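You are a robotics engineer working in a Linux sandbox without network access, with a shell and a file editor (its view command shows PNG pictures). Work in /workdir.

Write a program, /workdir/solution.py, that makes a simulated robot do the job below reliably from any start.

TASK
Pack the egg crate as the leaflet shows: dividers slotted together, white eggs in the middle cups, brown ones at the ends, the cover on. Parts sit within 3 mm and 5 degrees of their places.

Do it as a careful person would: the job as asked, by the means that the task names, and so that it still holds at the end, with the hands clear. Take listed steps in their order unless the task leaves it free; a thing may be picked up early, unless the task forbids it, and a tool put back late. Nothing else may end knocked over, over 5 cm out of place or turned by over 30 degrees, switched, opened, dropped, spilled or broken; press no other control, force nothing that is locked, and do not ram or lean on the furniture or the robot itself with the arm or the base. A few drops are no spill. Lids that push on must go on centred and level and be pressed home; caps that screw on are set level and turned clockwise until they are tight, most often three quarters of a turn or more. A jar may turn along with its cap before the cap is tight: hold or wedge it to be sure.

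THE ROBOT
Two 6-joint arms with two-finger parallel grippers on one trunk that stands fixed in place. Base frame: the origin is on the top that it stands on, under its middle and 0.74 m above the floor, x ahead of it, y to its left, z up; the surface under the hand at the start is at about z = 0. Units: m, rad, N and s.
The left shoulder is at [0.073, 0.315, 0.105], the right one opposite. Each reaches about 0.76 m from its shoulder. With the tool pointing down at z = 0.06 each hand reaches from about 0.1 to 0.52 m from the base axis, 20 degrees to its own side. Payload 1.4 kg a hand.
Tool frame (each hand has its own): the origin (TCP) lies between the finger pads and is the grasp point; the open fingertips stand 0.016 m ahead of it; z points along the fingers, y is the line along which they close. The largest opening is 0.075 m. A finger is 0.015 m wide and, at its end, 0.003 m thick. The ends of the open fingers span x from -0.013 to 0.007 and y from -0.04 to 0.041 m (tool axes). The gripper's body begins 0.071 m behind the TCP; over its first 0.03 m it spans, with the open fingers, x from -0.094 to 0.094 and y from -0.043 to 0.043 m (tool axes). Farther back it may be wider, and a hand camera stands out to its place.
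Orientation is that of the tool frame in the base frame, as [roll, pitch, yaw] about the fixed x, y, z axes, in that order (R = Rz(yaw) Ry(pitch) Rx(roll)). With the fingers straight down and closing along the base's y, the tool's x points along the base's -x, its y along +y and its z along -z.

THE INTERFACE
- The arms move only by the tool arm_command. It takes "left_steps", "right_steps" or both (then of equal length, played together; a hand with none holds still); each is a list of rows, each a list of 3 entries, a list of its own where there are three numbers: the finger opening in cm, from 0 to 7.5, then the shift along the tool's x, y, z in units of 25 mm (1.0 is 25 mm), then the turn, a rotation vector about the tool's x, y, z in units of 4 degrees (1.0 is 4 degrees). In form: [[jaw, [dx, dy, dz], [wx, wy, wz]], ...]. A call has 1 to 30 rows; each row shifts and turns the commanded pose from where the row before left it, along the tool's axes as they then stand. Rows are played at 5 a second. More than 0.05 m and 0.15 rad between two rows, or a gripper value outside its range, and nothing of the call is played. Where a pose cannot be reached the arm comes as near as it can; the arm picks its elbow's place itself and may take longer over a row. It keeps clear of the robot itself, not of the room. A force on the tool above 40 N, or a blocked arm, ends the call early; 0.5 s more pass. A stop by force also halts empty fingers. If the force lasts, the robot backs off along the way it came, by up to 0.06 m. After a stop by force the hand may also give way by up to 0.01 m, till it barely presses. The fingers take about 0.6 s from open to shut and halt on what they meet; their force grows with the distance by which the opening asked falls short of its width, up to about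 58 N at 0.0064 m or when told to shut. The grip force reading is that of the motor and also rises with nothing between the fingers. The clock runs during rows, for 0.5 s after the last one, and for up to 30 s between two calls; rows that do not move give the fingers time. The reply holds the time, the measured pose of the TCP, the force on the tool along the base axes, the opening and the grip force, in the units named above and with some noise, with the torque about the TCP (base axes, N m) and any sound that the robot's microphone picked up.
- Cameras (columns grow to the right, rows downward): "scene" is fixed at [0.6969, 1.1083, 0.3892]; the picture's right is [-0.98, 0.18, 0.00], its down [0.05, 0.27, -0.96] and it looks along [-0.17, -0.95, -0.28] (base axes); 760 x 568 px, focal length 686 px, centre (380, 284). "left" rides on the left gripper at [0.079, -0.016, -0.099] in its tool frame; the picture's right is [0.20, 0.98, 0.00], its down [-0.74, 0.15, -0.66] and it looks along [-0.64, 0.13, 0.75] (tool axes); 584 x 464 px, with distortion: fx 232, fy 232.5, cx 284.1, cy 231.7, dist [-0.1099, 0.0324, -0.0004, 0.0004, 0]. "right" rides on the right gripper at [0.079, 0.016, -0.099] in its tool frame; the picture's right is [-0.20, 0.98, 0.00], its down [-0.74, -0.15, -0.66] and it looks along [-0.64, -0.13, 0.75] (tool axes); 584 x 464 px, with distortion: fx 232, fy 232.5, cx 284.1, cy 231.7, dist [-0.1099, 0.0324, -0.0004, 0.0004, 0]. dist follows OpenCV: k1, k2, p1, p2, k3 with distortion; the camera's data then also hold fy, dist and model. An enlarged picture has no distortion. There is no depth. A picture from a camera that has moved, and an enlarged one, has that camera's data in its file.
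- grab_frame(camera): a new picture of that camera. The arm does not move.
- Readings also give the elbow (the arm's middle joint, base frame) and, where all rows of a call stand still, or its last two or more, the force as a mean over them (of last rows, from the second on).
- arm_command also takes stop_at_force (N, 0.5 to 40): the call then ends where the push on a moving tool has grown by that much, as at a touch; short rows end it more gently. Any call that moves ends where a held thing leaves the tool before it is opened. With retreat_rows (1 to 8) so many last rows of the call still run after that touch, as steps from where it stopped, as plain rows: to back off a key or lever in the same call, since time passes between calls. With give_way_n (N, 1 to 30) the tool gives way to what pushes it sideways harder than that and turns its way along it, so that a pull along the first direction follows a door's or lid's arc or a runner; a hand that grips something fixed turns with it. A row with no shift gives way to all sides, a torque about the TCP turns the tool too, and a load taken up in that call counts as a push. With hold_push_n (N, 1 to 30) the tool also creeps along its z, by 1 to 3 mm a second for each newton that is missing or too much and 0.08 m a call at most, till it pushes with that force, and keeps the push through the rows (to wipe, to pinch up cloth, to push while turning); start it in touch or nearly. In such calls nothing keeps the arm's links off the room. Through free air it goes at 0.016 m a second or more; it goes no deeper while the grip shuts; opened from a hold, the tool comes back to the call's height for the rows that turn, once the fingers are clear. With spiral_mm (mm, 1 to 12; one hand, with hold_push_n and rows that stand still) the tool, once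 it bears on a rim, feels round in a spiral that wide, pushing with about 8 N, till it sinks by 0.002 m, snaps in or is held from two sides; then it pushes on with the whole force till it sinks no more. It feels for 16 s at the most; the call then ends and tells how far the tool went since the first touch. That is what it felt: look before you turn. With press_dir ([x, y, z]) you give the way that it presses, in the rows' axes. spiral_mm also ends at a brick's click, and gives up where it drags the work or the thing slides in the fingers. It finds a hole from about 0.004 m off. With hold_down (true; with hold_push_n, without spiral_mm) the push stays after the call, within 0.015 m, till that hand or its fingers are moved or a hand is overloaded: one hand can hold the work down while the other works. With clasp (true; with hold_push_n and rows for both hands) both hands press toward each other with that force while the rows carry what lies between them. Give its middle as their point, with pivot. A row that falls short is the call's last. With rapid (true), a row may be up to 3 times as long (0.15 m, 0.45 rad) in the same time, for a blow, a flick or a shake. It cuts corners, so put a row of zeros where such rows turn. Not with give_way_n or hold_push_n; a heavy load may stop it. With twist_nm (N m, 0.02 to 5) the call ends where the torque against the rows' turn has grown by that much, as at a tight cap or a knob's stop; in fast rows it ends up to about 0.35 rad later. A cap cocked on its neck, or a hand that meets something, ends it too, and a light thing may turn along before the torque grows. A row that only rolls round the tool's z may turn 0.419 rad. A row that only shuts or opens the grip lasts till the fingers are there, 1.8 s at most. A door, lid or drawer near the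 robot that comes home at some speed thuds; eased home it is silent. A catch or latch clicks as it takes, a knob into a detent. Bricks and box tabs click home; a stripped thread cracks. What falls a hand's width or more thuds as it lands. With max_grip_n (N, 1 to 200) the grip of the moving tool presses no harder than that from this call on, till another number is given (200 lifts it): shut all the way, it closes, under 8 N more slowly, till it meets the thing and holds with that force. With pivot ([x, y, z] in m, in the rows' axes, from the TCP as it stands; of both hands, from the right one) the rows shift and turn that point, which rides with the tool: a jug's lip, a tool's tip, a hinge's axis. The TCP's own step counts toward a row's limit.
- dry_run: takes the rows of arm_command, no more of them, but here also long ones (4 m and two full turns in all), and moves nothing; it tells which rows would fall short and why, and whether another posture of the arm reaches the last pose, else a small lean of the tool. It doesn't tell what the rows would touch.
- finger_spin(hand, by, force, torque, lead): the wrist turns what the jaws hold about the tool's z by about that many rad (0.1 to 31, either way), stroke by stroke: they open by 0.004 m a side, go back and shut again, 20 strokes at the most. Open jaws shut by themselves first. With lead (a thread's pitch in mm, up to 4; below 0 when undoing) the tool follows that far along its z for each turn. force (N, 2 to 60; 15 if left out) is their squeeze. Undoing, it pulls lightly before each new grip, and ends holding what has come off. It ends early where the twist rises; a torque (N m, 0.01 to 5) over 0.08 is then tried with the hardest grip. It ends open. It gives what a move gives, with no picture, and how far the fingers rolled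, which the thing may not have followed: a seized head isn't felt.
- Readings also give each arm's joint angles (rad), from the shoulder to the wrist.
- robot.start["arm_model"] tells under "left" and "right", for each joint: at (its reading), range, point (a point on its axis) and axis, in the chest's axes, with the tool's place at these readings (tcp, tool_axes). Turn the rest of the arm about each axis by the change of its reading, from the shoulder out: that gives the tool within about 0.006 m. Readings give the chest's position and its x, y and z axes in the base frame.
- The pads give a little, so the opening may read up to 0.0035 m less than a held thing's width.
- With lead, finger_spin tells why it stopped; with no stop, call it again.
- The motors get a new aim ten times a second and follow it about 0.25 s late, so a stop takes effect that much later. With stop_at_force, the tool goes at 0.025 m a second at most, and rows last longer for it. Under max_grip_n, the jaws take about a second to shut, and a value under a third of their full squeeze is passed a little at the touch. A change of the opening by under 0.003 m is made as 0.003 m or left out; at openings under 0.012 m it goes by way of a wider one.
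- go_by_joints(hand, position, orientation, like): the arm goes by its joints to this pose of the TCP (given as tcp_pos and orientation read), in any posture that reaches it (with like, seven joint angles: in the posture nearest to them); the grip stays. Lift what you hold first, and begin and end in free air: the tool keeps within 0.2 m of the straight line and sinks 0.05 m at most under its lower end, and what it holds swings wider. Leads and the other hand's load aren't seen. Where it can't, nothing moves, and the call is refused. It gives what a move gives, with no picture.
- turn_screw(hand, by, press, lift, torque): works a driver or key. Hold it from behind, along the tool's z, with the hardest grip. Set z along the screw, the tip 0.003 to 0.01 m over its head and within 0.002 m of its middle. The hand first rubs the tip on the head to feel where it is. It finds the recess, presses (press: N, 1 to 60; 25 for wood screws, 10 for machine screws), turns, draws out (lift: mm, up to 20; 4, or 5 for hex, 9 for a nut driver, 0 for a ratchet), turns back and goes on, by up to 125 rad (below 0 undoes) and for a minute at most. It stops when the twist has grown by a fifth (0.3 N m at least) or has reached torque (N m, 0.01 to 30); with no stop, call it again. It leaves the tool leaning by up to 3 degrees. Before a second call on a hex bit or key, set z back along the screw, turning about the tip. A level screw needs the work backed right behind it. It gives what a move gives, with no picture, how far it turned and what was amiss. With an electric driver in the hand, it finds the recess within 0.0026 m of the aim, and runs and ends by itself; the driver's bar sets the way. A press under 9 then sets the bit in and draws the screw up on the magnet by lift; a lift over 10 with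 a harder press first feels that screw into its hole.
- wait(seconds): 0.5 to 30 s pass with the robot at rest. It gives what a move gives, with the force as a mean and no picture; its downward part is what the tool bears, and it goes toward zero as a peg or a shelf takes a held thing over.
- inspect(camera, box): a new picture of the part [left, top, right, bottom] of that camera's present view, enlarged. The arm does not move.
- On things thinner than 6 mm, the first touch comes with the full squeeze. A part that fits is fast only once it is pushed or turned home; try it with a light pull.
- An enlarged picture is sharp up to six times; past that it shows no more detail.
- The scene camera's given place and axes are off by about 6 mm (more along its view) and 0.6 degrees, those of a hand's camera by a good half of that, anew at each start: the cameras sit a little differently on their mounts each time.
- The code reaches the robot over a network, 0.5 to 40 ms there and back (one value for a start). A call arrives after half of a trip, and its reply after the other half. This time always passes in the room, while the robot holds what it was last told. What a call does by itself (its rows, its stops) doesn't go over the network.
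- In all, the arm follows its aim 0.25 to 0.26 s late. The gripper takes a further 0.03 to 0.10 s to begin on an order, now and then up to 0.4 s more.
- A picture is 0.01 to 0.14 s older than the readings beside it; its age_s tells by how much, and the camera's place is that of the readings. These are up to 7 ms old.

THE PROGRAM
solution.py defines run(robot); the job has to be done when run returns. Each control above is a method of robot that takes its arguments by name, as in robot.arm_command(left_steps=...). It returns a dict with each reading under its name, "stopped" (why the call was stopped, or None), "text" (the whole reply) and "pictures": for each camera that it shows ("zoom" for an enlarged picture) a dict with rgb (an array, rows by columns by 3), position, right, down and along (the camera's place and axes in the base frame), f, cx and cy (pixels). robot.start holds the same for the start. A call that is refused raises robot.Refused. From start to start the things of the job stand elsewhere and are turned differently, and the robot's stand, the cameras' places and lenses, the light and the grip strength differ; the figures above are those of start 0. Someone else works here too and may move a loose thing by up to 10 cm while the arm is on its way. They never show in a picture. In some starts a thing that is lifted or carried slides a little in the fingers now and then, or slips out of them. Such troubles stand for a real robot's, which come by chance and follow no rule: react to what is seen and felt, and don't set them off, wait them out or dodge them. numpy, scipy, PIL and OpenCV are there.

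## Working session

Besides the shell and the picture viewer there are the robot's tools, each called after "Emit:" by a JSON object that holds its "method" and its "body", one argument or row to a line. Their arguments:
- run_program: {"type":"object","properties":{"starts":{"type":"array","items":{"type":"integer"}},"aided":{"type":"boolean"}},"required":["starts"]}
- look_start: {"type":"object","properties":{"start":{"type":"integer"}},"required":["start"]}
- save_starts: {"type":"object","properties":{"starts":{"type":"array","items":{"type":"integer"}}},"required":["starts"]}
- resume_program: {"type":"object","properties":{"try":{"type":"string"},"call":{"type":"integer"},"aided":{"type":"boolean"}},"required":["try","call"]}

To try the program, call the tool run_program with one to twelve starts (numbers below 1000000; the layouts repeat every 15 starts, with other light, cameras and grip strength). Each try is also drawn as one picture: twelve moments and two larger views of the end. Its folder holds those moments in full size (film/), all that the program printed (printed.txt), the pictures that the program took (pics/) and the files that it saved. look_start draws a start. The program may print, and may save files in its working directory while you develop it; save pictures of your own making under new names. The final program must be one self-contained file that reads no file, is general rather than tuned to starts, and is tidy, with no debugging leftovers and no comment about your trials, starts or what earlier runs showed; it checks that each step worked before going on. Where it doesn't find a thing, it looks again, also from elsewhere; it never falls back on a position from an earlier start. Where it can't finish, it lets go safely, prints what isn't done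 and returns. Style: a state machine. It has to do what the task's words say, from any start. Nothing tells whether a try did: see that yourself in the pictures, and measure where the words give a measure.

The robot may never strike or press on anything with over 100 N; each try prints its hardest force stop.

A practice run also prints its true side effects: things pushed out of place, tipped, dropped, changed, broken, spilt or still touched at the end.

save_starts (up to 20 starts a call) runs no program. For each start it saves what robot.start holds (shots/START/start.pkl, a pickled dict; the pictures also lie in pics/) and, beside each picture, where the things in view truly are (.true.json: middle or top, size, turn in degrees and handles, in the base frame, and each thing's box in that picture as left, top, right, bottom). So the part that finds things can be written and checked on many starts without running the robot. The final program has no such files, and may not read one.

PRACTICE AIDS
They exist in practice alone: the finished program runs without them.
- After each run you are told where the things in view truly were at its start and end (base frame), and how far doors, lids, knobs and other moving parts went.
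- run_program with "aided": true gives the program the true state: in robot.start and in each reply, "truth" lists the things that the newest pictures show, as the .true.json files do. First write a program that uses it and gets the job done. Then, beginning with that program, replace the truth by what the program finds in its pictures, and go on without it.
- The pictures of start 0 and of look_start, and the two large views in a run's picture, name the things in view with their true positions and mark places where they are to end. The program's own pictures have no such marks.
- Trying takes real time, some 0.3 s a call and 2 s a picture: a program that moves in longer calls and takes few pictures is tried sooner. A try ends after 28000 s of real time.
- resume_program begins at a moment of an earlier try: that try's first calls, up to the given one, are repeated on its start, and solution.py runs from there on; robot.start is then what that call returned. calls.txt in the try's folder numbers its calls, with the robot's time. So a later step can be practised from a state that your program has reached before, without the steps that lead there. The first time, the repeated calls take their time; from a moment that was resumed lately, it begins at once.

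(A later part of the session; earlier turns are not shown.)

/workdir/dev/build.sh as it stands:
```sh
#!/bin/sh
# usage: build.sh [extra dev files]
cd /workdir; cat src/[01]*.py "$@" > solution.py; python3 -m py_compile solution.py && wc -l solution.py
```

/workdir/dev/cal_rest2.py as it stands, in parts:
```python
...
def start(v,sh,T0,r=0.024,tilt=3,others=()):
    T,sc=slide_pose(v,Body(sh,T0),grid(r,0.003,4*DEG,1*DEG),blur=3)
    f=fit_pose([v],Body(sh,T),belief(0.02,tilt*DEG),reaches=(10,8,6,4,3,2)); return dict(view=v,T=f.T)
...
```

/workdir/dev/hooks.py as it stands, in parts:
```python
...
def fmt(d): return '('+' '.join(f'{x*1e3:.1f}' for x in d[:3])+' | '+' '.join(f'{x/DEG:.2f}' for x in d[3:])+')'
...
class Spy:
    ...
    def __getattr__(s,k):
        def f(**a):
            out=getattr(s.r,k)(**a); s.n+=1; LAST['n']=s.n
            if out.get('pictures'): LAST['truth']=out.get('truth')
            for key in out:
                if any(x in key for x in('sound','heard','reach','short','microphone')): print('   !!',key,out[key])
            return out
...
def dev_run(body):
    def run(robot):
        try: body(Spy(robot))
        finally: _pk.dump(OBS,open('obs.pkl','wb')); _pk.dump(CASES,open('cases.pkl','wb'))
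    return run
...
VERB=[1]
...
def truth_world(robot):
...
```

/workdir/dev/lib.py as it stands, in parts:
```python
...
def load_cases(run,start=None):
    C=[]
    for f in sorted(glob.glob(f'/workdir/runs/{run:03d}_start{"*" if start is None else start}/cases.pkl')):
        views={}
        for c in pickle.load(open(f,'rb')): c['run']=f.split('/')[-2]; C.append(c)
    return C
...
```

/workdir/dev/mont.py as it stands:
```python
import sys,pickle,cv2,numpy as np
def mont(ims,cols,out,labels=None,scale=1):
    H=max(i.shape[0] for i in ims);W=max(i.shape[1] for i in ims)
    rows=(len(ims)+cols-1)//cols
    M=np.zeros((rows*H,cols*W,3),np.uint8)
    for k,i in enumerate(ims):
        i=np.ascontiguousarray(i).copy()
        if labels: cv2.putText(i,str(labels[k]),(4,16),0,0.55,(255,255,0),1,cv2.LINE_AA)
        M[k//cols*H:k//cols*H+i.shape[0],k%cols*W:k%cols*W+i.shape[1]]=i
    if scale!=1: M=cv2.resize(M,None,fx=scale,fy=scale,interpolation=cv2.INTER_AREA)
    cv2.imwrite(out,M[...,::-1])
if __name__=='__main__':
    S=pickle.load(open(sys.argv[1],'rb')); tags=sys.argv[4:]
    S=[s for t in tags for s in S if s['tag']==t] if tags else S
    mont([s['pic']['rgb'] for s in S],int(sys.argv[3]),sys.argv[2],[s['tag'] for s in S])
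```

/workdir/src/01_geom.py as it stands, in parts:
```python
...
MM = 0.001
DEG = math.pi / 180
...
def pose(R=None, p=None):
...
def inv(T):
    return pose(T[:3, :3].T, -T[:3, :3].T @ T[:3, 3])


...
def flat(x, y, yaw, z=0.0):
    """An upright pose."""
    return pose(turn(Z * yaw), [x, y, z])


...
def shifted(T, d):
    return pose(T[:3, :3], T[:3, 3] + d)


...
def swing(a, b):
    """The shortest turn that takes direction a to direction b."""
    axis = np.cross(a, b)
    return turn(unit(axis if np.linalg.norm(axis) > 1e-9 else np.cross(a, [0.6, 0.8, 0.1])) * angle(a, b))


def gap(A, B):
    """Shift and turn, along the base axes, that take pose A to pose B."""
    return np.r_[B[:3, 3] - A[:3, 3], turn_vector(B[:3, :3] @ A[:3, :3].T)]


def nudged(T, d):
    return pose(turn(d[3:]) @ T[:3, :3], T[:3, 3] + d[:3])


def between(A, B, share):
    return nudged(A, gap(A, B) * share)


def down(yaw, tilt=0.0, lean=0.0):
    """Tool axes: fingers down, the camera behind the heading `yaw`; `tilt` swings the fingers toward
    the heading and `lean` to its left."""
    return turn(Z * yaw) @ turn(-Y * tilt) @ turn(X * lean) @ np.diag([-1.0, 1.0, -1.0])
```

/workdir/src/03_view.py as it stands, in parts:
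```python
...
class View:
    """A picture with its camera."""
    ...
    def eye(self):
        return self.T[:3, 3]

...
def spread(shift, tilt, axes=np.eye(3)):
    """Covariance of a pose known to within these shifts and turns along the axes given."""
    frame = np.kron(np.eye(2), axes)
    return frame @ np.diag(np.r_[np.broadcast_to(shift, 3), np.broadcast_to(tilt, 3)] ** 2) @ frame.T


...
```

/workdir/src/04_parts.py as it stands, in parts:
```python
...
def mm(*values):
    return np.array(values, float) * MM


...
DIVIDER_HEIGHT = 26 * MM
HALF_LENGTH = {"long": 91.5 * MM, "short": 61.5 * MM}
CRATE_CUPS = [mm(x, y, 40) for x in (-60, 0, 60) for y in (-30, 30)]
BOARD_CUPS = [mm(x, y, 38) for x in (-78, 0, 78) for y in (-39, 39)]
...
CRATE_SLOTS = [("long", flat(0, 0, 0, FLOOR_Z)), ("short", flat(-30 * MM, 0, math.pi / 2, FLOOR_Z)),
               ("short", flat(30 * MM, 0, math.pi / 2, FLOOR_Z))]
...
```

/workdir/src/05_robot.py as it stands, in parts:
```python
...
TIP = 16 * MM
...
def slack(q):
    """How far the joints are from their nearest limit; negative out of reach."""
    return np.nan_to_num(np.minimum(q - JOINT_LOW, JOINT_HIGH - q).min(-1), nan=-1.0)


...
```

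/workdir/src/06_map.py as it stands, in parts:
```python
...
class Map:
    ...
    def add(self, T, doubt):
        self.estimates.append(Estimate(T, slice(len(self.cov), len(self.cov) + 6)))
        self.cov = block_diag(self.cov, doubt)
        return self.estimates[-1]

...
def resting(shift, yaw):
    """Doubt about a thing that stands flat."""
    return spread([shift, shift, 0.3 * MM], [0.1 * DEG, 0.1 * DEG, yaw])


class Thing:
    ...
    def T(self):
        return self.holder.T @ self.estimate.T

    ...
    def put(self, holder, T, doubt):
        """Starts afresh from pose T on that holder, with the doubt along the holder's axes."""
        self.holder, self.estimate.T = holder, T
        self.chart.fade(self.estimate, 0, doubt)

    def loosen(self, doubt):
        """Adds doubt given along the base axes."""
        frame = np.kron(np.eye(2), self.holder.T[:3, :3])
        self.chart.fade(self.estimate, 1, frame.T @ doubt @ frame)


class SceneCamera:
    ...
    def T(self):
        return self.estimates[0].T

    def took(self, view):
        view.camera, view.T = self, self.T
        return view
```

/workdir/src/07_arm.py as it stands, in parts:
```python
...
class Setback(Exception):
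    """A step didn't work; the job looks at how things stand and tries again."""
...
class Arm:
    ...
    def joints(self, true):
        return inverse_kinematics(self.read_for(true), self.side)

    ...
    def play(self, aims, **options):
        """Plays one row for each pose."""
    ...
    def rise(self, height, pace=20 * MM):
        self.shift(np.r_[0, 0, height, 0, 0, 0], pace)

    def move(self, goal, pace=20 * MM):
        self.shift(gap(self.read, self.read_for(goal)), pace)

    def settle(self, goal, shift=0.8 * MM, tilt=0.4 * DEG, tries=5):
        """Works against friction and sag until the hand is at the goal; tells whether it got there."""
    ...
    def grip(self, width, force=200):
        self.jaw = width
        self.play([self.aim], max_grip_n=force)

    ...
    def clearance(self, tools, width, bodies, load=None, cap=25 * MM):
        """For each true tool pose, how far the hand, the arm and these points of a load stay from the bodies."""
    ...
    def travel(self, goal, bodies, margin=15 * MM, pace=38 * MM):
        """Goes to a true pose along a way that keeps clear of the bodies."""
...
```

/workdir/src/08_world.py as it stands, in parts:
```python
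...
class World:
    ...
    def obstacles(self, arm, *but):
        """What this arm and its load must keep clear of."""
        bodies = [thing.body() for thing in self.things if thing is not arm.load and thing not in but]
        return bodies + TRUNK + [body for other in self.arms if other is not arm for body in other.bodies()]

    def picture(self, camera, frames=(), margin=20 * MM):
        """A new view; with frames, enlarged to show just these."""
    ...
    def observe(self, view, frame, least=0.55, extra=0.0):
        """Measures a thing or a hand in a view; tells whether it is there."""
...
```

```bash
cd /workdir/dev; cat > t5.py <<'E'
from lib import *
for s in (0,1):
  C=load_cases(11,s); seen=set()
  for c in C:
    if c['n'] in seen: continue
    seen.add(c['n'])
    t=c['truth']; t=t['things'] if isinstance(t,dict) else t
    if not t: continue
    cr=[x for x in t if 'egg crate' in x['name']]
    d=[(x['name'][0],x['centre'][2],x.get('tilt')) for x in t if 'divider' in x['name'] and cr and np.linalg.norm(np.array(cr[0]['centre'])-x['centre'])<0.06]
    if d: print(s,c['n'],d,cr[0]['centre'],cr[0]['yaw'])
E
python3 t5.py; python3 vm.py 11_start1 2 1 9 24 29 60 2>&1 | tail -3; cat vm.py; ls ../runs/011_start1 | head -20
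```

```text
0 6 [('l', 0.057, 5)] [0.414, 0.224, 0.014] 123.0
0 7 [('l', 0.043, 3)] [0.414, 0.224, 0.014] 123.0
0 8 [('l', 0.024, 0)] [0.414, 0.224, 0.014] 123.0
0 9 [('l', 0.024, 0)] [0.414, 0.224, 0.014] 123.0
0 10 [('l', 0.024, 0)] [0.414, 0.224, 0.014] 123.0
0 11 [('l', 0.024, 0)] [0.414, 0.224, 0.014] 123.0
0 12 [('l', 0.024, 0), ('s', 0.069, 1)] [0.414, 0.224, 0.014] 123.0
0 13 [('l', 0.024, 0), ('s', 0.053, 0)] [0.414, 0.224, 0.014] 123.0
0 14 [('l', 0.024, 0), ('s', 0.024, 0)] [0.414, 0.224, 0.014] 123.0
0 15 [('l', 0.024, 0), ('s', 0.024, 0)] [0.414, 0.224, 0.014] 123.0
0 16 [('l', 0.024, 0), ('s', 0.024, 0)] [0.414, 0.224, 0.014] 123.0
0 17 [('l', 0.024, 0), ('s', 0.024, 0)] [0.414, 0.224, 0.014] 123.0
0 18 [('l', 0.024, 0), ('s', 0.024, 0)] [0.414, 0.224, 0.014] 123.0
0 19 [('l', 0.024, 0), ('s', 0.055, 1), ('s', 0.024, 0)] [0.414, 0.224, 0.014] 123.0
0 20 [('l', 0.024, 0), ('s', 0.024, 0), ('s', 0.024, 0)] [0.414, 0.224, 0.014] 123.0
0 21 [('l', 0.024, 0), ('s', 0.024, 0), ('s', 0.024, 0)] [0.414, 0.224, 0.014] 123.0
0 22 [('l', 0.024, 0), ('s', 0.024, 0), ('s', 0.024, 0)] [0.414, 0.224, 0.014] 123.0
0 23 [('l', 0.024, 0), ('s', 0.024, 0), ('s', 0.024, 0)] [0.414, 0.224, 0.014] 123.0
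0 24 [('l', 0.024, 0), ('s', 0.024, 0), ('s', 0.024, 0)] [0.414, 0.224, 0.014] 123.0
0 25 [('l', 0.024, 0), ('s', 0.024, 0), ('s', 0.024, 0)] [0.414, 0.224, 0.014] 123.0
0 26 [('l', 0.024, 0), ('s', 0.024, 0), ('s', 0.024, 0)] [0.414, 0.224, 0.014] 123.0
0 27 [('l', 0.024, 0), ('s', 0.024, 0), ('s', 0.024, 0)] [0.414, 0.224, 0.014] 123.0
0 28 [('l', 0.024, 0), ('s', 0.024, 0), ('s', 0.024, 0)] [0.414, 0.224, 0.014] 123.0
0 29 [('l', 0.024, 0), ('s', 0.024, 0), ('s', 0.024, 0)] [0.414, 0.224, 0.014] 123.0
0 30 [('l', 0.024, 0), ('s', 0.024, 0), ('s', 0.024, 0)] [0.414, 0.224, 0.014] 123.0
0 31 [('l', 0.024, 0), ('s', 0.024, 0), ('s', 0.024, 0)] [0.414, 0.224, 0.014] 123.0
0 32 [('l', 0.024, 0), ('s', 0.024, 0), ('s', 0.024, 0)] [0.414, 0.224, 0.014] 123.0
0 33 [('l', 0.024, 0), ('s', 0.024, 0), ('s', 0.024, 0)] [0.414, 0.224, 0.014] 123.0
0 34 [('l', 0.024, 0), ('s', 0.024, 0), ('s', 0.024, 0)] [0.414, 0.224, 0.014] 123.0
0 35 [('l', 0.024, 0), ('s', 0.024, 0), ('s', 0.024, 0)] [0.414, 0.224, 0.014] 123.0
0 36 [('l', 0.024, 0), ('s', 0.024, 0), ('s', 0.024, 0)] [0.414, 0.224, 0.014] 123.0
0 37 [('l', 0.024, 0), ('s', 0.024, 0), ('s', 0.024, 0)] [0.414, 0.224, 0.014] 123.0
0 38 [('l', 0.024, 0), ('s', 0.024, 0), ('s', 0.024, 0)] [0.414, 0.224, 0.014] 123.0
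0 39 [('l', 0.024, 0), ('s', 0.024, 0), ('s', 0.024, 0)] [0.414, 0.224, 0.014] 123.0
0 40 [('l', 0.024, 0), ('s', 0.024, 0), ('s', 0.024, 0)] [0.414, 0.224, 0.014] 123.0
0 41 [('l', 0.024, 0), ('s', 0.024, 0), ('s', 0.024, 0)] [0.414, 0.224, 0.014] 123.0
0 42 [('l', 0.024, 0), ('s', 0.024, 0), ('s', 0.024, 0)] [0.414, 0.224, 0.014] 123.0
0 43 [('l', 0.024, 0), ('s', 0.024, 0), ('s', 0.024, 0)] [0.414, 0.224, 0.014] 123.0
0 44 [('l', 0.024, 0), ('s', 0.024, 0), ('s', 0.024, 0)] [0.414, 0.224, 0.014] 123.0
0 45 [('l', 0.024, 0), ('s', 0.024, 0), ('s', 0.024, 0)] [0.414, 0.224, 0.014] 123.0
0 46 [('l', 0.024, 0), ('s', 0.024, 0), ('s', 0.024, 0)] [0.414, 0.224, 0.014] 123.0
0 47 [('l', 0.024, 0), ('s', 0.024, 0), ('s', 0.024, 0)] [0.414, 0.224, 0.014] 123.0
0 48 [('l', 0.024, 0), ('s', 0.024, 0), ('s', 0.024, 0)] [0.414, 0.224, 0.014] 123.0
0 49 [('l', 0.024, 0), ('s', 0.024, 0), ('s', 0.024, 0)] [0.414, 0.224, 0.014] 123.0
0 50 [('l', 0.024, 0), ('s', 0.024, 0), ('s', 0.024, 0)] [0.414, 0.224, 0.014] 123.0
0 51 [('l', 0.024, 0), ('s', 0.024, 0), ('s', 0.024, 0)] [0.414, 0.224, 0.014] 123.0
0 52 [('l', 0.024, 0), ('s', 0.024, 0), ('s', 0.024, 0)] [0.414, 0.224, 0.014] 123.0
0 53 [('l', 0.024, 0), ('s', 0.024, 0), ('s', 0.024, 0)] [0.414, 0.224, 0.014] 123.0
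0 54 [('l', 0.024, 0), ('s', 0.024, 0), ('s', 0.024, 0)] [0.414, 0.224, 0.014] 123.0
0 55 [('l', 0.024, 0), ('s', 0.024, 0), ('s', 0.024, 0)] [0.414, 0.224, 0.014] 123.0
0 56 [('l', 0.024, 0), ('s', 0.024, 0), ('s', 0.024, 0)] [0.414, 0.224, 0.014] 123.0
0 57 [('l', 0.024, 0), ('s', 0.024, 0), ('s', 0.024, 0)] [0.414, 0.224, 0.014] 123.0
0 58 [('l', 0.024, 0), ('s', 0.024, 0), ('s', 0.024, 0)] [0.414, 0.224, 0.014] 123.0
0 59 [('l', 0.024, 0), ('s', 0.024, 0), ('s', 0.024, 0)] [0.414, 0.224, 0.014] 123.0
0 60 [('l', 0.024, 0), ('s', 0.024, 0), ('s', 0.024, 0)] [0.414, 0.224, 0.014] 123.0
0 61 [('l', 0.024, 0), ('s', 0.024, 0), ('s', 0.024, 0)] [0.414, 0.224, 0.014] 123.0
0 62 [('l', 0.024, 0), ('s', 0.024, 0), ('s', 0.024, 0)] [0.414, 0.224, 0.014] 123.0
0 63 [('l', 0.024, 0), ('s', 0.024, 0), ('s', 0.024, 0)] [0.414, 0.224, 0.014] 123.0
0 64 [('l', 0.024, 0), ('s', 0.024, 0), ('s', 0.024, 0)] [0.414, 0.224, 0.014] 123.0
0 65 [('l', 0.024, 0), ('s', 0.024, 0), ('s', 0.024, 0)] [0.414, 0.224, 0.014] 123.0
0 66 [('l', 0.024, 0), ('s', 0.024, 0), ('s', 0.024, 0)] [0.414, 0.224, 0.014] 123.0
0 67 [('l', 0.024, 0), ('s', 0.024, 0), ('s', 0.024, 0)] [0.414, 0.224, 0.014] 123.0
0 68 [('l', 0.024, 0), ('s', 0.024, 0), ('s', 0.024, 0)] [0.414, 0.224, 0.014] 123.0
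1 6 [('l', 0.061, 0)] [0.403, 0.153, 0.014] -126.0
1 7 [('l', 0.045, 1)] [0.403, 0.153, 0.014] -126.0
1 8 [('l', 0.047, 2)] [0.403, 0.153, 0.014] -126.0
1 9 [('l', 0.032, 5)] [0.403, 0.153, 0.014] -126.0
1 10 [('l', 0.032, 5)] [0.403, 0.153, 0.014] -126.0
1 11 [('l', 0.032, 5)] [0.403, 0.153, 0.014] -126.0
1 12 [('l', 0.032, 5)] [0.403, 0.153, 0.014] -126.0
1 13 [('l', 0.032, 5)] [0.403, 0.153, 0.014] -126.0
1 14 [('l', 0.032, 5), ('s', 0.056, 1)] [0.403, 0.153, 0.014] -126.0
1 15 [('l', 0.032, 5), ('s', 0.029, 2)] [0.403, 0.153, 0.014] -126.0
1 16 [('l', 0.032, 5), ('s', 0.029, 2)] [0.403, 0.153, 0.014] -126.0
1 17 [('l', 0.032, 5), ('s', 0.029, 2)] [0.403, 0.153, 0.014] -126.0
1 18 [('l', 0.032, 5), ('s', 0.029, 2)] [0.403, 0.153, 0.014] -126.0
1 19 [('l', 0.032, 5), ('s', 0.029, 2)] [0.403, 0.153, 0.014] -126.0
1 20 [('l', 0.032, 5), ('s', 0.057, 0), ('s', 0.029, 2)] [0.403, 0.153, 0.014] -126.0
1 21 [('l', 0.032, 6), ('s', 0.058, 0), ('s', 0.029, 1)] [0.403, 0.153, 0.014] -127.0
1 22 [('l', 0.032, 5), ('s', 0.056, 1), ('s', 0.029, 1)] [0.402, 0.153, 0.014] -127.0
1 23 [('l', 0.032, 5), ('s', 0.059, 0), ('s', 0.029, 1)] [0.402, 0.153, 0.014] -127.0
1 24 [('l', 0.032, 5), ('s', 0.034, 6), ('s', 0.029, 2)] [0.402, 0.153, 0.014] -127.0
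1 25 [('l', 0.032, 5), ('s', 0.034, 6), ('s', 0.029, 2)] [0.402, 0.153, 0.014] -127.0
1 26 [('l', 0.032, 5), ('s', 0.034, 6), ('s', 0.029, 2)] [0.402, 0.153, 0.014] -127.0
1 27 [('l', 0.032, 5), ('s', 0.034, 6), ('s', 0.029, 2)] [0.402, 0.153, 0.014] -127.0
1 28 [('l', 0.032, 5), ('s', 0.034, 6), ('s', 0.029, 2)] [0.402, 0.153, 0.014] -127.0
1 29 [('l', 0.032, 5), ('s', 0.034, 6), ('s', 0.029, 2)] [0.402, 0.153, 0.014] -127.0
1 30 [('l', 0.032, 5), ('s', 0.034, 6), ('s', 0.029, 2)] [0.402, 0.153, 0.014] -127.0
1 31 [('l', 0.032, 5), ('s', 0.034, 1), ('s', 0.029, 2)] [0.402, 0.153, 0.014] -127.0
1 32 [('l', 0.032, 5), ('s', 0.034, 1), ('s', 0.029, 2)] [0.402, 0.153, 0.014] -127.0
1 33 [('l', 0.032, 5), ('s', 0.034, 1), ('s', 0.029, 2)] [0.402, 0.153, 0.014] -127.0
1 34 [('l', 0.032, 5), ('s', 0.034, 1), ('s', 0.029, 2)] [0.402, 0.153, 0.014] -127.0
1 35 [('l', 0.032, 5), ('s', 0.034, 1), ('s', 0.029, 2)] [0.402, 0.153, 0.014] -127.0
1 36 [('l', 0.032, 5), ('s', 0.034, 1), ('s', 0.029, 2)] [0.402, 0.153, 0.014] -127.0
1 37 [('l', 0.032, 5), ('s', 0.034, 1), ('s', 0.029, 2)] [0.402, 0.153, 0.014] -127.0
1 38 [('l', 0.032, 5), ('s', 0.034, 1), ('s', 0.029, 2)] [0.402, 0.153, 0.014] -127.0
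1 39 [('l', 0.032, 5), ('s', 0.034, 1), ('s', 0.029, 1)] [0.402, 0.153, 0.014] -127.0
1 40 [('l', 0.032, 5), ('s', 0.034, 1), ('s', 0.029, 1)] [0.402, 0.153, 0.014] -127.0
1 41 [('l', 0.032, 5), ('s', 0.034, 1), ('s', 0.029, 1)] [0.402, 0.153, 0.014] -127.0
1 42 [('l', 0.032, 5), ('s', 0.034, 1), ('s', 0.029, 1)] [0.402, 0.153, 0.014] -127.0
1 43 [('l', 0.032, 5), ('s', 0.034, 1), ('s', 0.029, 1)] [0.402, 0.153, 0.014] -127.0
1 44 [('l', 0.032, 5), ('s', 0.034, 1), ('s', 0.029, 1)] [0.402, 0.153, 0.014] -127.0
1 45 [('l', 0.032, 5), ('s', 0.034, 1), ('s', 0.029, 1)] [0.402, 0.153, 0.014] -127.0
1 46 [('l', 0.032, 5), ('s', 0.034, 1), ('s', 0.029, 1)] [0.402, 0.153, 0.014] -127.0
1 47 [('l', 0.032, 5), ('s', 0.034, 2), ('s', 0.029, 1)] [0.402, 0.153, 0.014] -127.0
1 48 [('l', 0.032, 5), ('s', 0.034, 2), ('s', 0.029, 1)] [0.402, 0.153, 0.014] -127.0
1 49 [('l', 0.032, 5), ('s', 0.034, 2), ('s', 0.029, 1)] [0.402, 0.153, 0.014] -127.0
1 50 [('l', 0.032, 5), ('s', 0.034, 2), ('s', 0.029, 1)] [0.402, 0.153, 0.014] -127.0
1 51 [('l', 0.032, 5), ('s', 0.034, 2), ('s', 0.029, 1)] [0.402, 0.153, 0.014] -127.0
1 52 [('l', 0.032, 5), ('s', 0.034, 2), ('s', 0.029, 1)] [0.402, 0.153, 0.014] -127.0
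1 53 [('l', 0.032, 5), ('s', 0.034, 2), ('s', 0.029, 1)] [0.402, 0.153, 0.014] -127.0
1 54 [('l', 0.032, 5), ('s', 0.034, 2), ('s', 0.029, 1)] [0.402, 0.153, 0.014] -127.0
1 55 [('l', 0.032, 5), ('s', 0.034, 2), ('s', 0.029, 1)] [0.402, 0.153, 0.014] -127.0
1 56 [('l', 0.032, 5), ('s', 0.034, 2), ('s', 0.029, 1)] [0.402, 0.153, 0.014] -127.0
1 57 [('l', 0.032, 5), ('s', 0.034, 2), ('s', 0.029, 1)] [0.402, 0.153, 0.014] -127.0
1 58 [('l', 0.032, 5), ('s', 0.034, 2), ('s', 0.029, 1)] [0.402, 0.153, 0.014] -127.0
1 59 [('l', 0.032, 5), ('s', 0.034, 2), ('s', 0.029, 1)] [0.402, 0.153, 0.014] -127.0
1 60 [('l', 0.032, 5), ('s', 0.034, 2), ('s', 0.029, 1)] [0.402, 0.153, 0.014] -127.0
1 61 [('l', 0.032, 5), ('s', 0.034, 2), ('s', 0.029, 1)] [0.402, 0.153, 0.014] -127.0
1 62 [('l', 0.032, 5), ('s', 0.034, 2), ('s', 0.029, 1)] [0.402, 0.153, 0.014] -127.0
1 63 [('l', 0.032, 5), ('s', 0.034, 2), ('s', 0.029, 1)] [0.402, 0.153, 0.014] -127.0
1 64 [('l', 0.032, 5), ('s', 0.034, 2), ('s', 0.029, 1)] [0.402, 0.153, 0.014] -127.0
1 65 [('l', 0.032, 5), ('s', 0.034, 2), ('s', 0.029, 1)] [0.402, 0.153, 0.014] -127.0
1 66 [('l', 0.032, 5), ('s', 0.034, 2), ('s', 0.029, 1)] [0.402, 0.153, 0.014] -127.0
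1 67 [('l', 0.032, 5), ('s', 0.034, 2), ('s', 0.029, 1)] [0.402, 0.153, 0.014] -127.0
1 68 [('l', 0.032, 5), ('s', 0.034, 2), ('s', 0.029, 1)] [0.402, 0.153, 0.014] -127.0
1 69 [('l', 0.032, 5), ('s', 0.034, 2), ('s', 0.029, 1)] [0.402, 0.153, 0.014] -127.0
1 70 [('l', 0.032, 5), ('s', 0.034, 2), ('s', 0.029, 1)] [0.402, 0.153, 0.014] -127.0
1 71 [('l', 0.024, 0), ('s', 0.024, 0), ('s', 0.024, 0)] [0.402, 0.153, 0.014] -127.0
1 72 [('l', 0.024, 0), ('s', 0.024, 0), ('s', 0.024, 0)] [0.402, 0.153, 0.014] -127.0
    d=glob.glob(f'/workdir/runs/{int(sys.argv[1]):03d}_*')[0]; ns=[int(x) for x in sys.argv[4:]]
                                 ~~~^^^^^^^^^^^^^
ValueError: invalid literal for int() with base 10: '11_start1'
import sys,glob,cv2
sys.path.insert(0,'/workdir/dev')
from mont import mont
# vm.py run cols scale n n n
d=glob.glob(f'/workdir/runs/{int(sys.argv[1]):03d}_*')[0]; ns=[int(x) for x in sys.argv[4:]]
ims=[cv2.imread(f'{d}/v{n:03d}.jpg')[...,::-1] for n in ns]
ims=[i if i.shape[1]==584 else cv2.resize(i,(584,436),interpolation=cv2.INTER_AREA) for i in ims]
mont(ims,int(sys.argv[2]),'/workdir/v/a.png',ns,float(sys.argv[3]))
calls.txt
cases.pkl
film
film.png
obs.pkl
pics
printed.txt
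solution.py
v001.jpg
v002.jpg
v003.jpg
v004.jpg
v005.jpg
v006.jpg
v007.jpg
v008.jpg
v009.jpg
v010.jpg
v011.jpg
v012.jpg
```

```bash
cd /workdir
cat > dev/exp8.py <<'E'

def divider_grips(kind):
    grips,costs=[],[]
    for flip in (0,math.pi):
        for tilt in np.arange(-10,46,5)*DEG:
            for x in mm(0,-8,8,-15,15,-22,22):
                R=down(flip,tilt); tip=np.array([x,0,DIVIDER_HEIGHT-17*MM+5*MM*abs(math.sin(tilt))])
                grips.append(pose(R,tip-R@[0,0,TIP])); costs.append(abs(tilt)+abs(x)*8)
    return np.array(grips),np.array(costs)
def choose(w,arm,thing,grips,costs,targets,wide,lift=45*MM):
    obst=w.obstacles(arm,thing); opts=[]
    pick=thing.T@grips
    up=pose(p=Z*lift)
    s0=np.minimum(slack(arm.joints(pick)),slack(arm.joints(up@pick)))
    for t in targets:
        s=np.minimum(s0,np.minimum(slack(arm.joints(t@grips)),slack(arm.joints(up@t@grips))))
        opts+=[(costs[i]+2*max(0,0.4-s[i]),i,t) for i in np.flatnonzero(s>0.08)]
    for c,i,t in sorted(opts,key=lambda o:o[0]):
        cl=arm.clearance(np.array([pick[i],t@grips[i]]),wide,obst)
        if cl.min()>1.5*MM: print('grip',i,c,cl*1e3); return grips[i],t
    raise Setback('no grip')
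def tr():
    t=LAST.get('any') or []; t=t['things'] if isinstance(t,dict) else t
    c=[x for x in t if 'egg crate' in x['name']]
    return [(x['name'][0],x['centre'][2],x['tilt']) for x in t if 'divider' in x['name'] and c and np.linalg.norm(np.array(c[0]['centre'])-x['centre'])<0.06],[(x['centre'][:2],x['yaw']) for x in c]
def wiggle(arm,place,mode,tries=14):
    load=arm.load; reach=6.5*MM; L=HALF_LENGTH[load.name]; hs=[]; sank=1
    for k in range(tries):
        miss=gap(load.T,place); height=-miss[2]; hs.append(round(height*1e3,1))
        print('   wig',k,fmt(gap(np.eye(4),inv(place)@load.T)),arm.force[2],tr())
        if height<2.0*MM: return hs
        stuck=sank<1.5*MM
        if stuck: reach+=1.2*MM*(arm.force[2]<1.5 and reach<10*MM)-1*MM*(arm.force[2]>4.5)
        miss*=0.6; miss[2]=0
        turned=nudged(load.T,miss)@inv(load.estimate.T)
        aim=nudged(arm.aim,gap(arm.T,turned)); aim[2,3]=arm.read[2,3]-reach
        if height<18*MM and (stuck or mode[2]):
            t=np.arange(1,17)/16*2*math.pi*(-1)**k
            rows=[nudged(aim,np.r_[place[:3,0]*mode[1]*MM*math.sin(a),0,0,mode[0]*MM/L*math.sin(2*a)]) for a in t]
        else: rows=[between(arm.aim,aim,.7)]
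        arm.play(rows+[aim,aim])
        sank=height+gap(load.T,place)[2]
    return hs+['FAIL']
def body(robot):
    w=truth_world(robot); arm=w.arms[0]; VERB[0]=0; res=[]; rng=np.random.default_rng(1)
    v=w.scene.took(View(robot.start['pictures']['scene']))
    for t in (w.crate,w.cover,w.rack,w.board): w.observe(v,t)
    v=arm.camera.took(View(robot.start['pictures']['left'])); w.observe(v,arm)
    for n,d in enumerate(w.dividers[:2]):
        slot=CRATE_SLOTS[n][1]
        G,t=choose(w,arm,d,*divider_grips(d.name),[w.crate.T@slot@flat(0,0,a,0*MM) for a in(0,math.pi)],5*MM)
        slot=inv(w.crate.T)@t
        arm.jaw=22*MM
        arm.travel(shifted(d.T@G,Z*35*MM),w.obstacles(arm))
        v=w.picture(arm.camera); w.observe(v,w.rack); w.observe(v,arm); w.observe(v,d)
        arm.move(d.T@G); arm.settle(d.T@G,1.5*MM,0.6*DEG,3)
        v=w.picture(arm.camera); w.observe(v,w.rack); w.observe(v,d)
        arm.grip(0)
        H=inv(arm.T)@d.T; H[:3,:3]=swing(H[:3,1],Y*np.sign(H[1,1]))@H[:3,:3]; H[1,3]=0; d.put(arm,H,spread(mm(1,.3,1),np.array([.6,.7,.3])*DEG)); arm.load=d
        arm.rise(40*MM)
        v=w.picture(arm.camera,[d]); w.observe(v,d,0.4)
        goal=lambda h: shifted(w.crate.T@slot,Z*h)@inv(d.estimate.T)
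        top=16*MM if n==0 else 26*MM
        arm.travel(goal(top+20*MM),w.obstacles(arm))
        v=w.picture(arm.camera); w.observe(v,w.crate)
        for trial in range(9 if n==0 else 6):
            mode=[(2,2.5,0),(3,3.5,0),(2,2.5,1)][trial%3]
            arm.move(goal(top+5*MM)); arm.settle(goal(top+5*MM),1.5*MM,0.4*DEG,2)
            v=w.picture(arm.camera); w.crate.loosen(resting(1*MM,.3*DEG)); w.observe(v,w.crate); w.observe(v,d,0.4)
            b=rng.normal(size=3)*.6
            hs=wiggle(arm,w.crate.T@slot@flat(b[0]*MM,b[1]*MM,b[2]*MM/HALF_LENGTH[d.name]),mode)
            v=w.picture(arm.camera)
            res.append((d.name,mode,b.round(1),[float(h) if h!='FAIL' else h for h in hs],tr()))
            if trial<(8 if n==0 else 5): arm.aim=arm.read; arm.rise(top+5*MM,5*MM)
        arm.rise(9*MM); arm.grip(14*MM); arm.load=None; d.put(w.crate,slot,spread(mm(.6,.4,.3),np.array([1.5,.2,.3])*DEG)); arm.rise(45*MM)
    open('res.txt','w').write('\n'.join(' '.join(map(str,r)) for r in res)+'\n')
run=dev_run(body)
E
sed -i "s/            if out.get('pictures'): LAST\['truth'\]=out.get('truth')/            if out.get('truth'): LAST['any']=out['truth']\n&/" dev/hooks.py
sed -i 's/mm(x, y, 40) for x in (-60/mm(x, y, 38) for x in (-60/' src/04_parts.py
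dev/build.sh dev/hooks.py dev/exp8.py
```

```text
1254 solution.py
```

Emit:
{"method": "run_program", "body": {
  "starts": [1,2],
  "aided": true
}}

```text
start 1: the program ran to its end; ended at 430 s after 215 calls; force stops 0; side effects: none; picture: runs/012_start1/film.png
truly, at the start (base frame, m): egg crate middle [0.403, 0.153, 0.014], turned -126.0 degrees; long divider middle [0.583, 0.435, 0.019], turned -135.0 degrees; short divider middle [0.52, 0.499, 0.019], turned -135.0 degrees; short divider middle [0.552, 0.467, 0.019], turned -135.0 degrees; brown hen egg middle [0.211, 0.015, 0.038], turned -135.0 degrees; white hen egg middle [0.267, 0.07, 0.038], turned -135.0 degrees; brown hen egg middle [0.156, -0.04, 0.038], turned -135.0 degrees; brown hen egg middle [0.211, 0.125, 0.038], turned -135.0 degrees; white hen egg middle [0.101, 0.015, 0.038], turned -135.0 degrees; brown hen egg middle [0.156, 0.07, 0.038], turned -135.0 degrees; crate cover middle [0.758, 0.305, 0.047], turned 93.0 degrees; leaflet middle [0.516, -0.074, 0.133], turned -126.0 degrees
truly, at the end (base frame, m): egg crate middle [0.402, 0.154, 0.014], turned -126.0 degrees; long divider middle [0.402, 0.154, 0.024], turned -126.0 degrees; short divider middle [0.52, 0.499, 0.019], turned -135.0 degrees; short divider middle [0.55, 0.469, 0.019], turned -135.0 degrees; brown hen egg middle [0.211, 0.015, 0.038], turned -135.0 degrees; white hen egg middle [0.267, 0.07, 0.038], turned -135.0 degrees; brown hen egg middle [0.156, -0.04, 0.038], turned -135.0 degrees; brown hen egg middle [0.211, 0.125, 0.038], turned -135.0 degrees; white hen egg middle [0.101, 0.015, 0.038], turned -135.0 degrees; brown hen egg middle [0.156, 0.07, 0.038], turned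 -135.0 degrees; crate cover middle [0.758, 0.305, 0.047], turned 93.0 degrees; leaflet middle [0.516, -0.074, 0.133], turned -126.0 degrees
  wig 1 (-2.3 -2.1 24.1 | -0.13 0.59 -0.20) 0.3 ([('l', 0.024, 0)], [([0.402, 0.154], -126.0)])
   wig 2 (-0.3 -0.0 14.4 | 0.00 0.02 0.16) 0.1 ([('l', 0.024, 0)], [([0.402, 0.154], -126.0)])
   wig 3 (-0.0 0.0 3.7 | -0.09 -0.27 -0.09) 0.8 ([('l', 0.024, 0)], [([0.402, 0.154], -126.0)])
   wig 4 (0.5 0.1 -5.4 | -0.20 -0.11 0.30) -0.4 ([('l', 0.024, 0)], [([0.402, 0.154], -126.0)])
   see v23 left crate: s0.94 n561 (0.6 0.6 -0.2 | -0.02 0.00 0.10)
   see v23 left short: s0.21 n13 (0.7 -0.2 1.2 | 0.01 0.63 -0.21)
   wig 0 (0.6 2.7 31.5 | -0.04 0.09 -0.23) 0.0 ([('l', 0.024, 0)], [([0.402, 0.154], -126.0)])
   wig 1 (-1.6 1.3 26.6 | -0.14 0.53 -0.24) 0.4 ([('l', 0.024, 0)], [([0.402, 0.154], -126.0)])
   wig 2 (0.1 1.2 21.8 | -0.02 0.19 -0.17) -0.1 ([('l', 0.024, 0)], [([0.402, 0.154], -126.0)])
   wig 3 (0.0 1.2 17.0 | 0.10 -0.09 -0.21) 0.8 ([('l', 0.024, 0)], [([0.402, 0.154], -126.0)])
   wig 4 (0.2 -0.4 11.7 | -0.01 0.02 0.06) 0.6 ([('l', 0.024, 0)], [([0.402, 0.154], -126.0)])
   wig 5 (0.1 0.3 6.9 | 0.03 0.13 0.09) 0.1 ([('l', 0.024, 0)], [([0.402, 0.154], -126.0)])
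   wig 6 (0.5 -0.4 1.8 | 0.15 -0.15 0.05) 0.0 ([('l', 0.024, 0)], [([0.402, 0.154], -126.0)])
   see v24 left crate: s0.93 n550 (-0.4 -1.1 0.1 | 0.01 -0.03 -0.14)
   see v24 left short: s0.14 n9 (0.4 -0.2 1.0 | 0.28 0.59 -0.13)
   wig 0 (0.6 -0.1 32.3 | -0.17 0.02 0.33) 0.6 ([('l', 0.024, 0)], [([0.402, 0.154], -126.0)])
   wig 1 (-0.6 -1.0 27.3 | -0.13 0.40 0.32) 0.7 ([('l', 0.024, 0)], [([0.402, 0.154], -126.0)])
   wig 2 (-0.7 -0.6 20.6 | -0.11 0.00 -0.03) 0.7 ([('l', 0.024, 0)], [([0.402, 0.154], -126.0)])
   wig 3 (-0.3 -0.4 13.5 | -0.11 0.12 -0.03) 0.5 ([('l', 0.024, 0)], [([0.402, 0.154], -126.0)])
   wig 4 (-0.3 -0.3 7.0 | -0.11 0.12 -0.03) 0.3 ([('l', 0.024, 0)], [([0.402, 0.154], -126.0)])
   wig 5 (0.3 0.0 -0.1 | 0.00 -0.11 -0.07) 0.1 ([('l', 0.024, 0)], [([0.402, 0.154], -126.0)])
   see v25 left crate: s0.93 n553 (-0.4 0.3 -0.0 | -0.01 -0.01 0.03)
   see v25 left short: s0.18 n13 (0.5 -0.5 1.0 | 0.65 0.52 0.08)
   wig 0 (-0.7 0.6 32.0 | 0.03 -0.05 -0.02) -0.2 ([('l', 0.024, 0)], [([0.402, 0.154], -126.0)])
   wig 1 (-0.2 0.8 23.4 | -0.03 0.29 0.27) 0.1 ([('l', 0.024, 0)], [([0.402, 0.154], -126.0)])
   wig 2 (-0.9 0.9 16.9 | -0.04 0.63 0.33) 1.1 ([('l', 0.024, 0)], [([0.402, 0.154], -126.0)])
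   wig 3 (-0.9 0.9 7.7 | 0.26 0.02 -0.41) 0.0 ([('l', 0.024, 0)], [([0.402, 0.154], -126.0)])
   wig 4 (2.6 0.7 -2.7 | -0.00 -0.17 0.61) -0.5 ([('l', 0.024, 0)], [([0.402, 0.154], -126.0)])

start 2: the program ran to its end; ended at 615 s after 265 calls; force stops 0; side effects: none; picture: runs/012_start2/film.png
truly, at the start (base frame, m): egg crate middle [0.405, 0.184, 0.014], turned -94.0 degrees; long divider middle [0.583, 0.364, 0.019], turned -135.0 degrees; short divider middle [0.52, 0.428, 0.019], turned -135.0 degrees; short divider middle [0.552, 0.396, 0.019], turned -135.0 degrees; brown hen egg middle [0.211, -0.056, 0.038], turned -135.0 degrees; white hen egg middle [0.267, -0.001, 0.038], turned -135.0 degrees; brown hen egg middle [0.156, -0.111, 0.038], turned -135.0 degrees; brown hen egg middle [0.211, 0.054, 0.038], turned -135.0 degrees; white hen egg middle [0.101, -0.056, 0.038], turned -135.0 degrees; brown hen egg middle [0.156, -0.001, 0.038], turned -135.0 degrees; crate cover middle [0.778, 0.288, 0.047], turned -179.0 degrees; leaflet middle [0.57, -0.136, 0.133], turned -134.0 degrees
truly, at the end (base frame, m): egg crate middle [0.361, 0.209, 0.014], turned -92.0 degrees; long divider middle [0.361, 0.209, 0.024], turned 88.0 degrees; short divider middle [0.52, 0.428, 0.019], turned -135.0 degrees; short divider middle [0.362, 0.239, 0.024], turned 178.0 degrees; white hen egg middle [0.267, -0.001, 0.038], turned -135.0 degrees; white hen egg middle [0.101, -0.056, 0.038], turned -135.0 degrees; brown hen egg middle [0.156, -0.001, 0.038], turned -135.0 degrees; crate cover middle [0.778, 0.288, 0.047], turned -179.0 degrees; leaflet middle [0.57, -0.136, 0.133], turned -134.0 degrees
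)
   see v24 left crate: s0.96 n532 (-9.6 2.5 -0.2 | 0.09 0.04 0.63)
   see v24 left short: s0.36 n23 (-0.1 -0.1 0.1 | -0.10 -0.01 0.03)
   wig 0 (-10.9 2.6 32.7 | 0.14 0.45 -0.28) 0.8 ([('l', 0.024, 0), ('s', 0.058, 3)], [([0.373, 0.205], -92.0)])
   wig 1 (-4.2 1.1 18.2 | 0.08 -0.01 -0.24) 0.7 ([('l', 0.024, 0), ('s', 0.043, 2)], [([0.373, 0.205], -92.0)])
   wig 2 (-5.7 1.1 12.0 | 0.27 1.07 0.05) 2.1 ([('l', 0.024, 2), ('s', 0.037, 3)], [([0.373, 0.205], -92.0)])
   wig 3 (-6.1 1.5 11.7 | 0.28 1.47 -0.00) 5.4 ([('l', 0.024, 1), ('s', 0.037, 4)], [([0.373, 0.205], -92.0)])
   wig 4 (-6.6 1.0 11.6 | -0.17 2.11 0.57) 5.9 ([('l', 0.024, 0), ('s', 0.037, 5)], [([0.373, 0.205], -92.0)])
   wig 5 (-5.3 -0.0 11.6 | 0.00 0.97 -0.35) 4.4 ([('l', 0.024, 3), ('s', 0.037, 4)], [([0.373, 0.205], -92.0)])
   wig 6 (-3.2 0.6 11.5 | 0.06 0.90 0.43) 4.4 ([('l', 0.024, 2), ('s', 0.037, 3)], [([0.373, 0.205], -92.0)])
   wig 7 (-2.5 -0.3 11.5 | -0.24 0.18 -0.61) 3.5 ([('l', 0.024, 2), ('s', 0.037, 3)], [([0.373, 0.205], -92.0)])
   wig 8 (2.4 -0.1 6.4 | 0.34 -0.71 0.55) -0.6 ([('l', 0.024, 0), ('s', 0.032, 2)], [([0.373, 0.206], -92.0)])
   wig 9 (2.4 0.4 1.9 | 0.13 -0.71 0.36) -0.5 ([('l', 0.024, 0), ('s', 0.027, 2)], [([0.373, 0.206], -92.0)])
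   see v25 left crate: s0.96 n547 (-7.5 2.4 0.1 | 0.03 -0.00 0.34)
   see v25 left short: s0.35 n23 (-0.2 -0.1 0.1 | -0.08 -0.02 0.02)
   wig 0 (-6.2 2.5 30.6 | 0.06 -0.39 -0.52) -1.3 ([('l', 0.024, 0), ('s', 0.056, 2)], [([0.366, 0.207], -92.0)])
   wig 1 (-4.8 1.2 18.6 | -0.11 0.44 -0.49) -1.1 ([('l', 0.024, 0), ('s', 0.044, 3)], [([0.366, 0.207], -92.0)])
   wig 2 (-3.8 1.0 11.5 | 0.02 0.77 -0.01) 3.1 ([('l', 0.024, 0), ('s', 0.037, 4)], [([0.366, 0.207], -92.0)])
   wig 3 (-5.3 0.7 11.2 | 0.41 1.74 -0.23) 7.0 ([('l', 0.024, 0), ('s', 0.037, 5)], [([0.366, 0.207], -92.0)])
   wig 4 (-6.1 0.4 11.5 | 0.20 1.68 0.62) 5.2 ([('l', 0.024, 0), ('s', 0.037, 5)], [([0.366, 0.207], -92.0)])
   wig 5 (-6.1 1.3 11.4 | 0.17 0.89 -0.37) 5.1 ([('l', 0.024, 0), ('s', 0.037, 4)], [([0.366, 0.207], -92.0)])
   wig 6 (-4.4 0.4 11.4 | 0.14 1.05 0.46) 3.0 ([('l', 0.024, 3), ('s', 0.037, 4)], [([0.366, 0.207], -92.0)])
   wig 7 (-2.9 1.1 11.4 | -0.01 0.21 -0.48) 3.2 ([('l', 0.024, 2), ('s', 0.037, 3)], [([0.366, 0.207], -92.0)])
   wig 8 (2.5 -0.3 7.1 | -0.11 -0.55 0.64) -0.1 ([('l', 0.024, 0), ('s', 0.032, 3)], [([0.366, 0.207], -92.0)])
   wig 9 (3.2 -0.4 1.6 | -0.03 -0.71 -0.21) -1.0 ([('l', 0.024, 0), ('s', 0.027, 2)], [([0.365, 0.208], -92.0)])
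```

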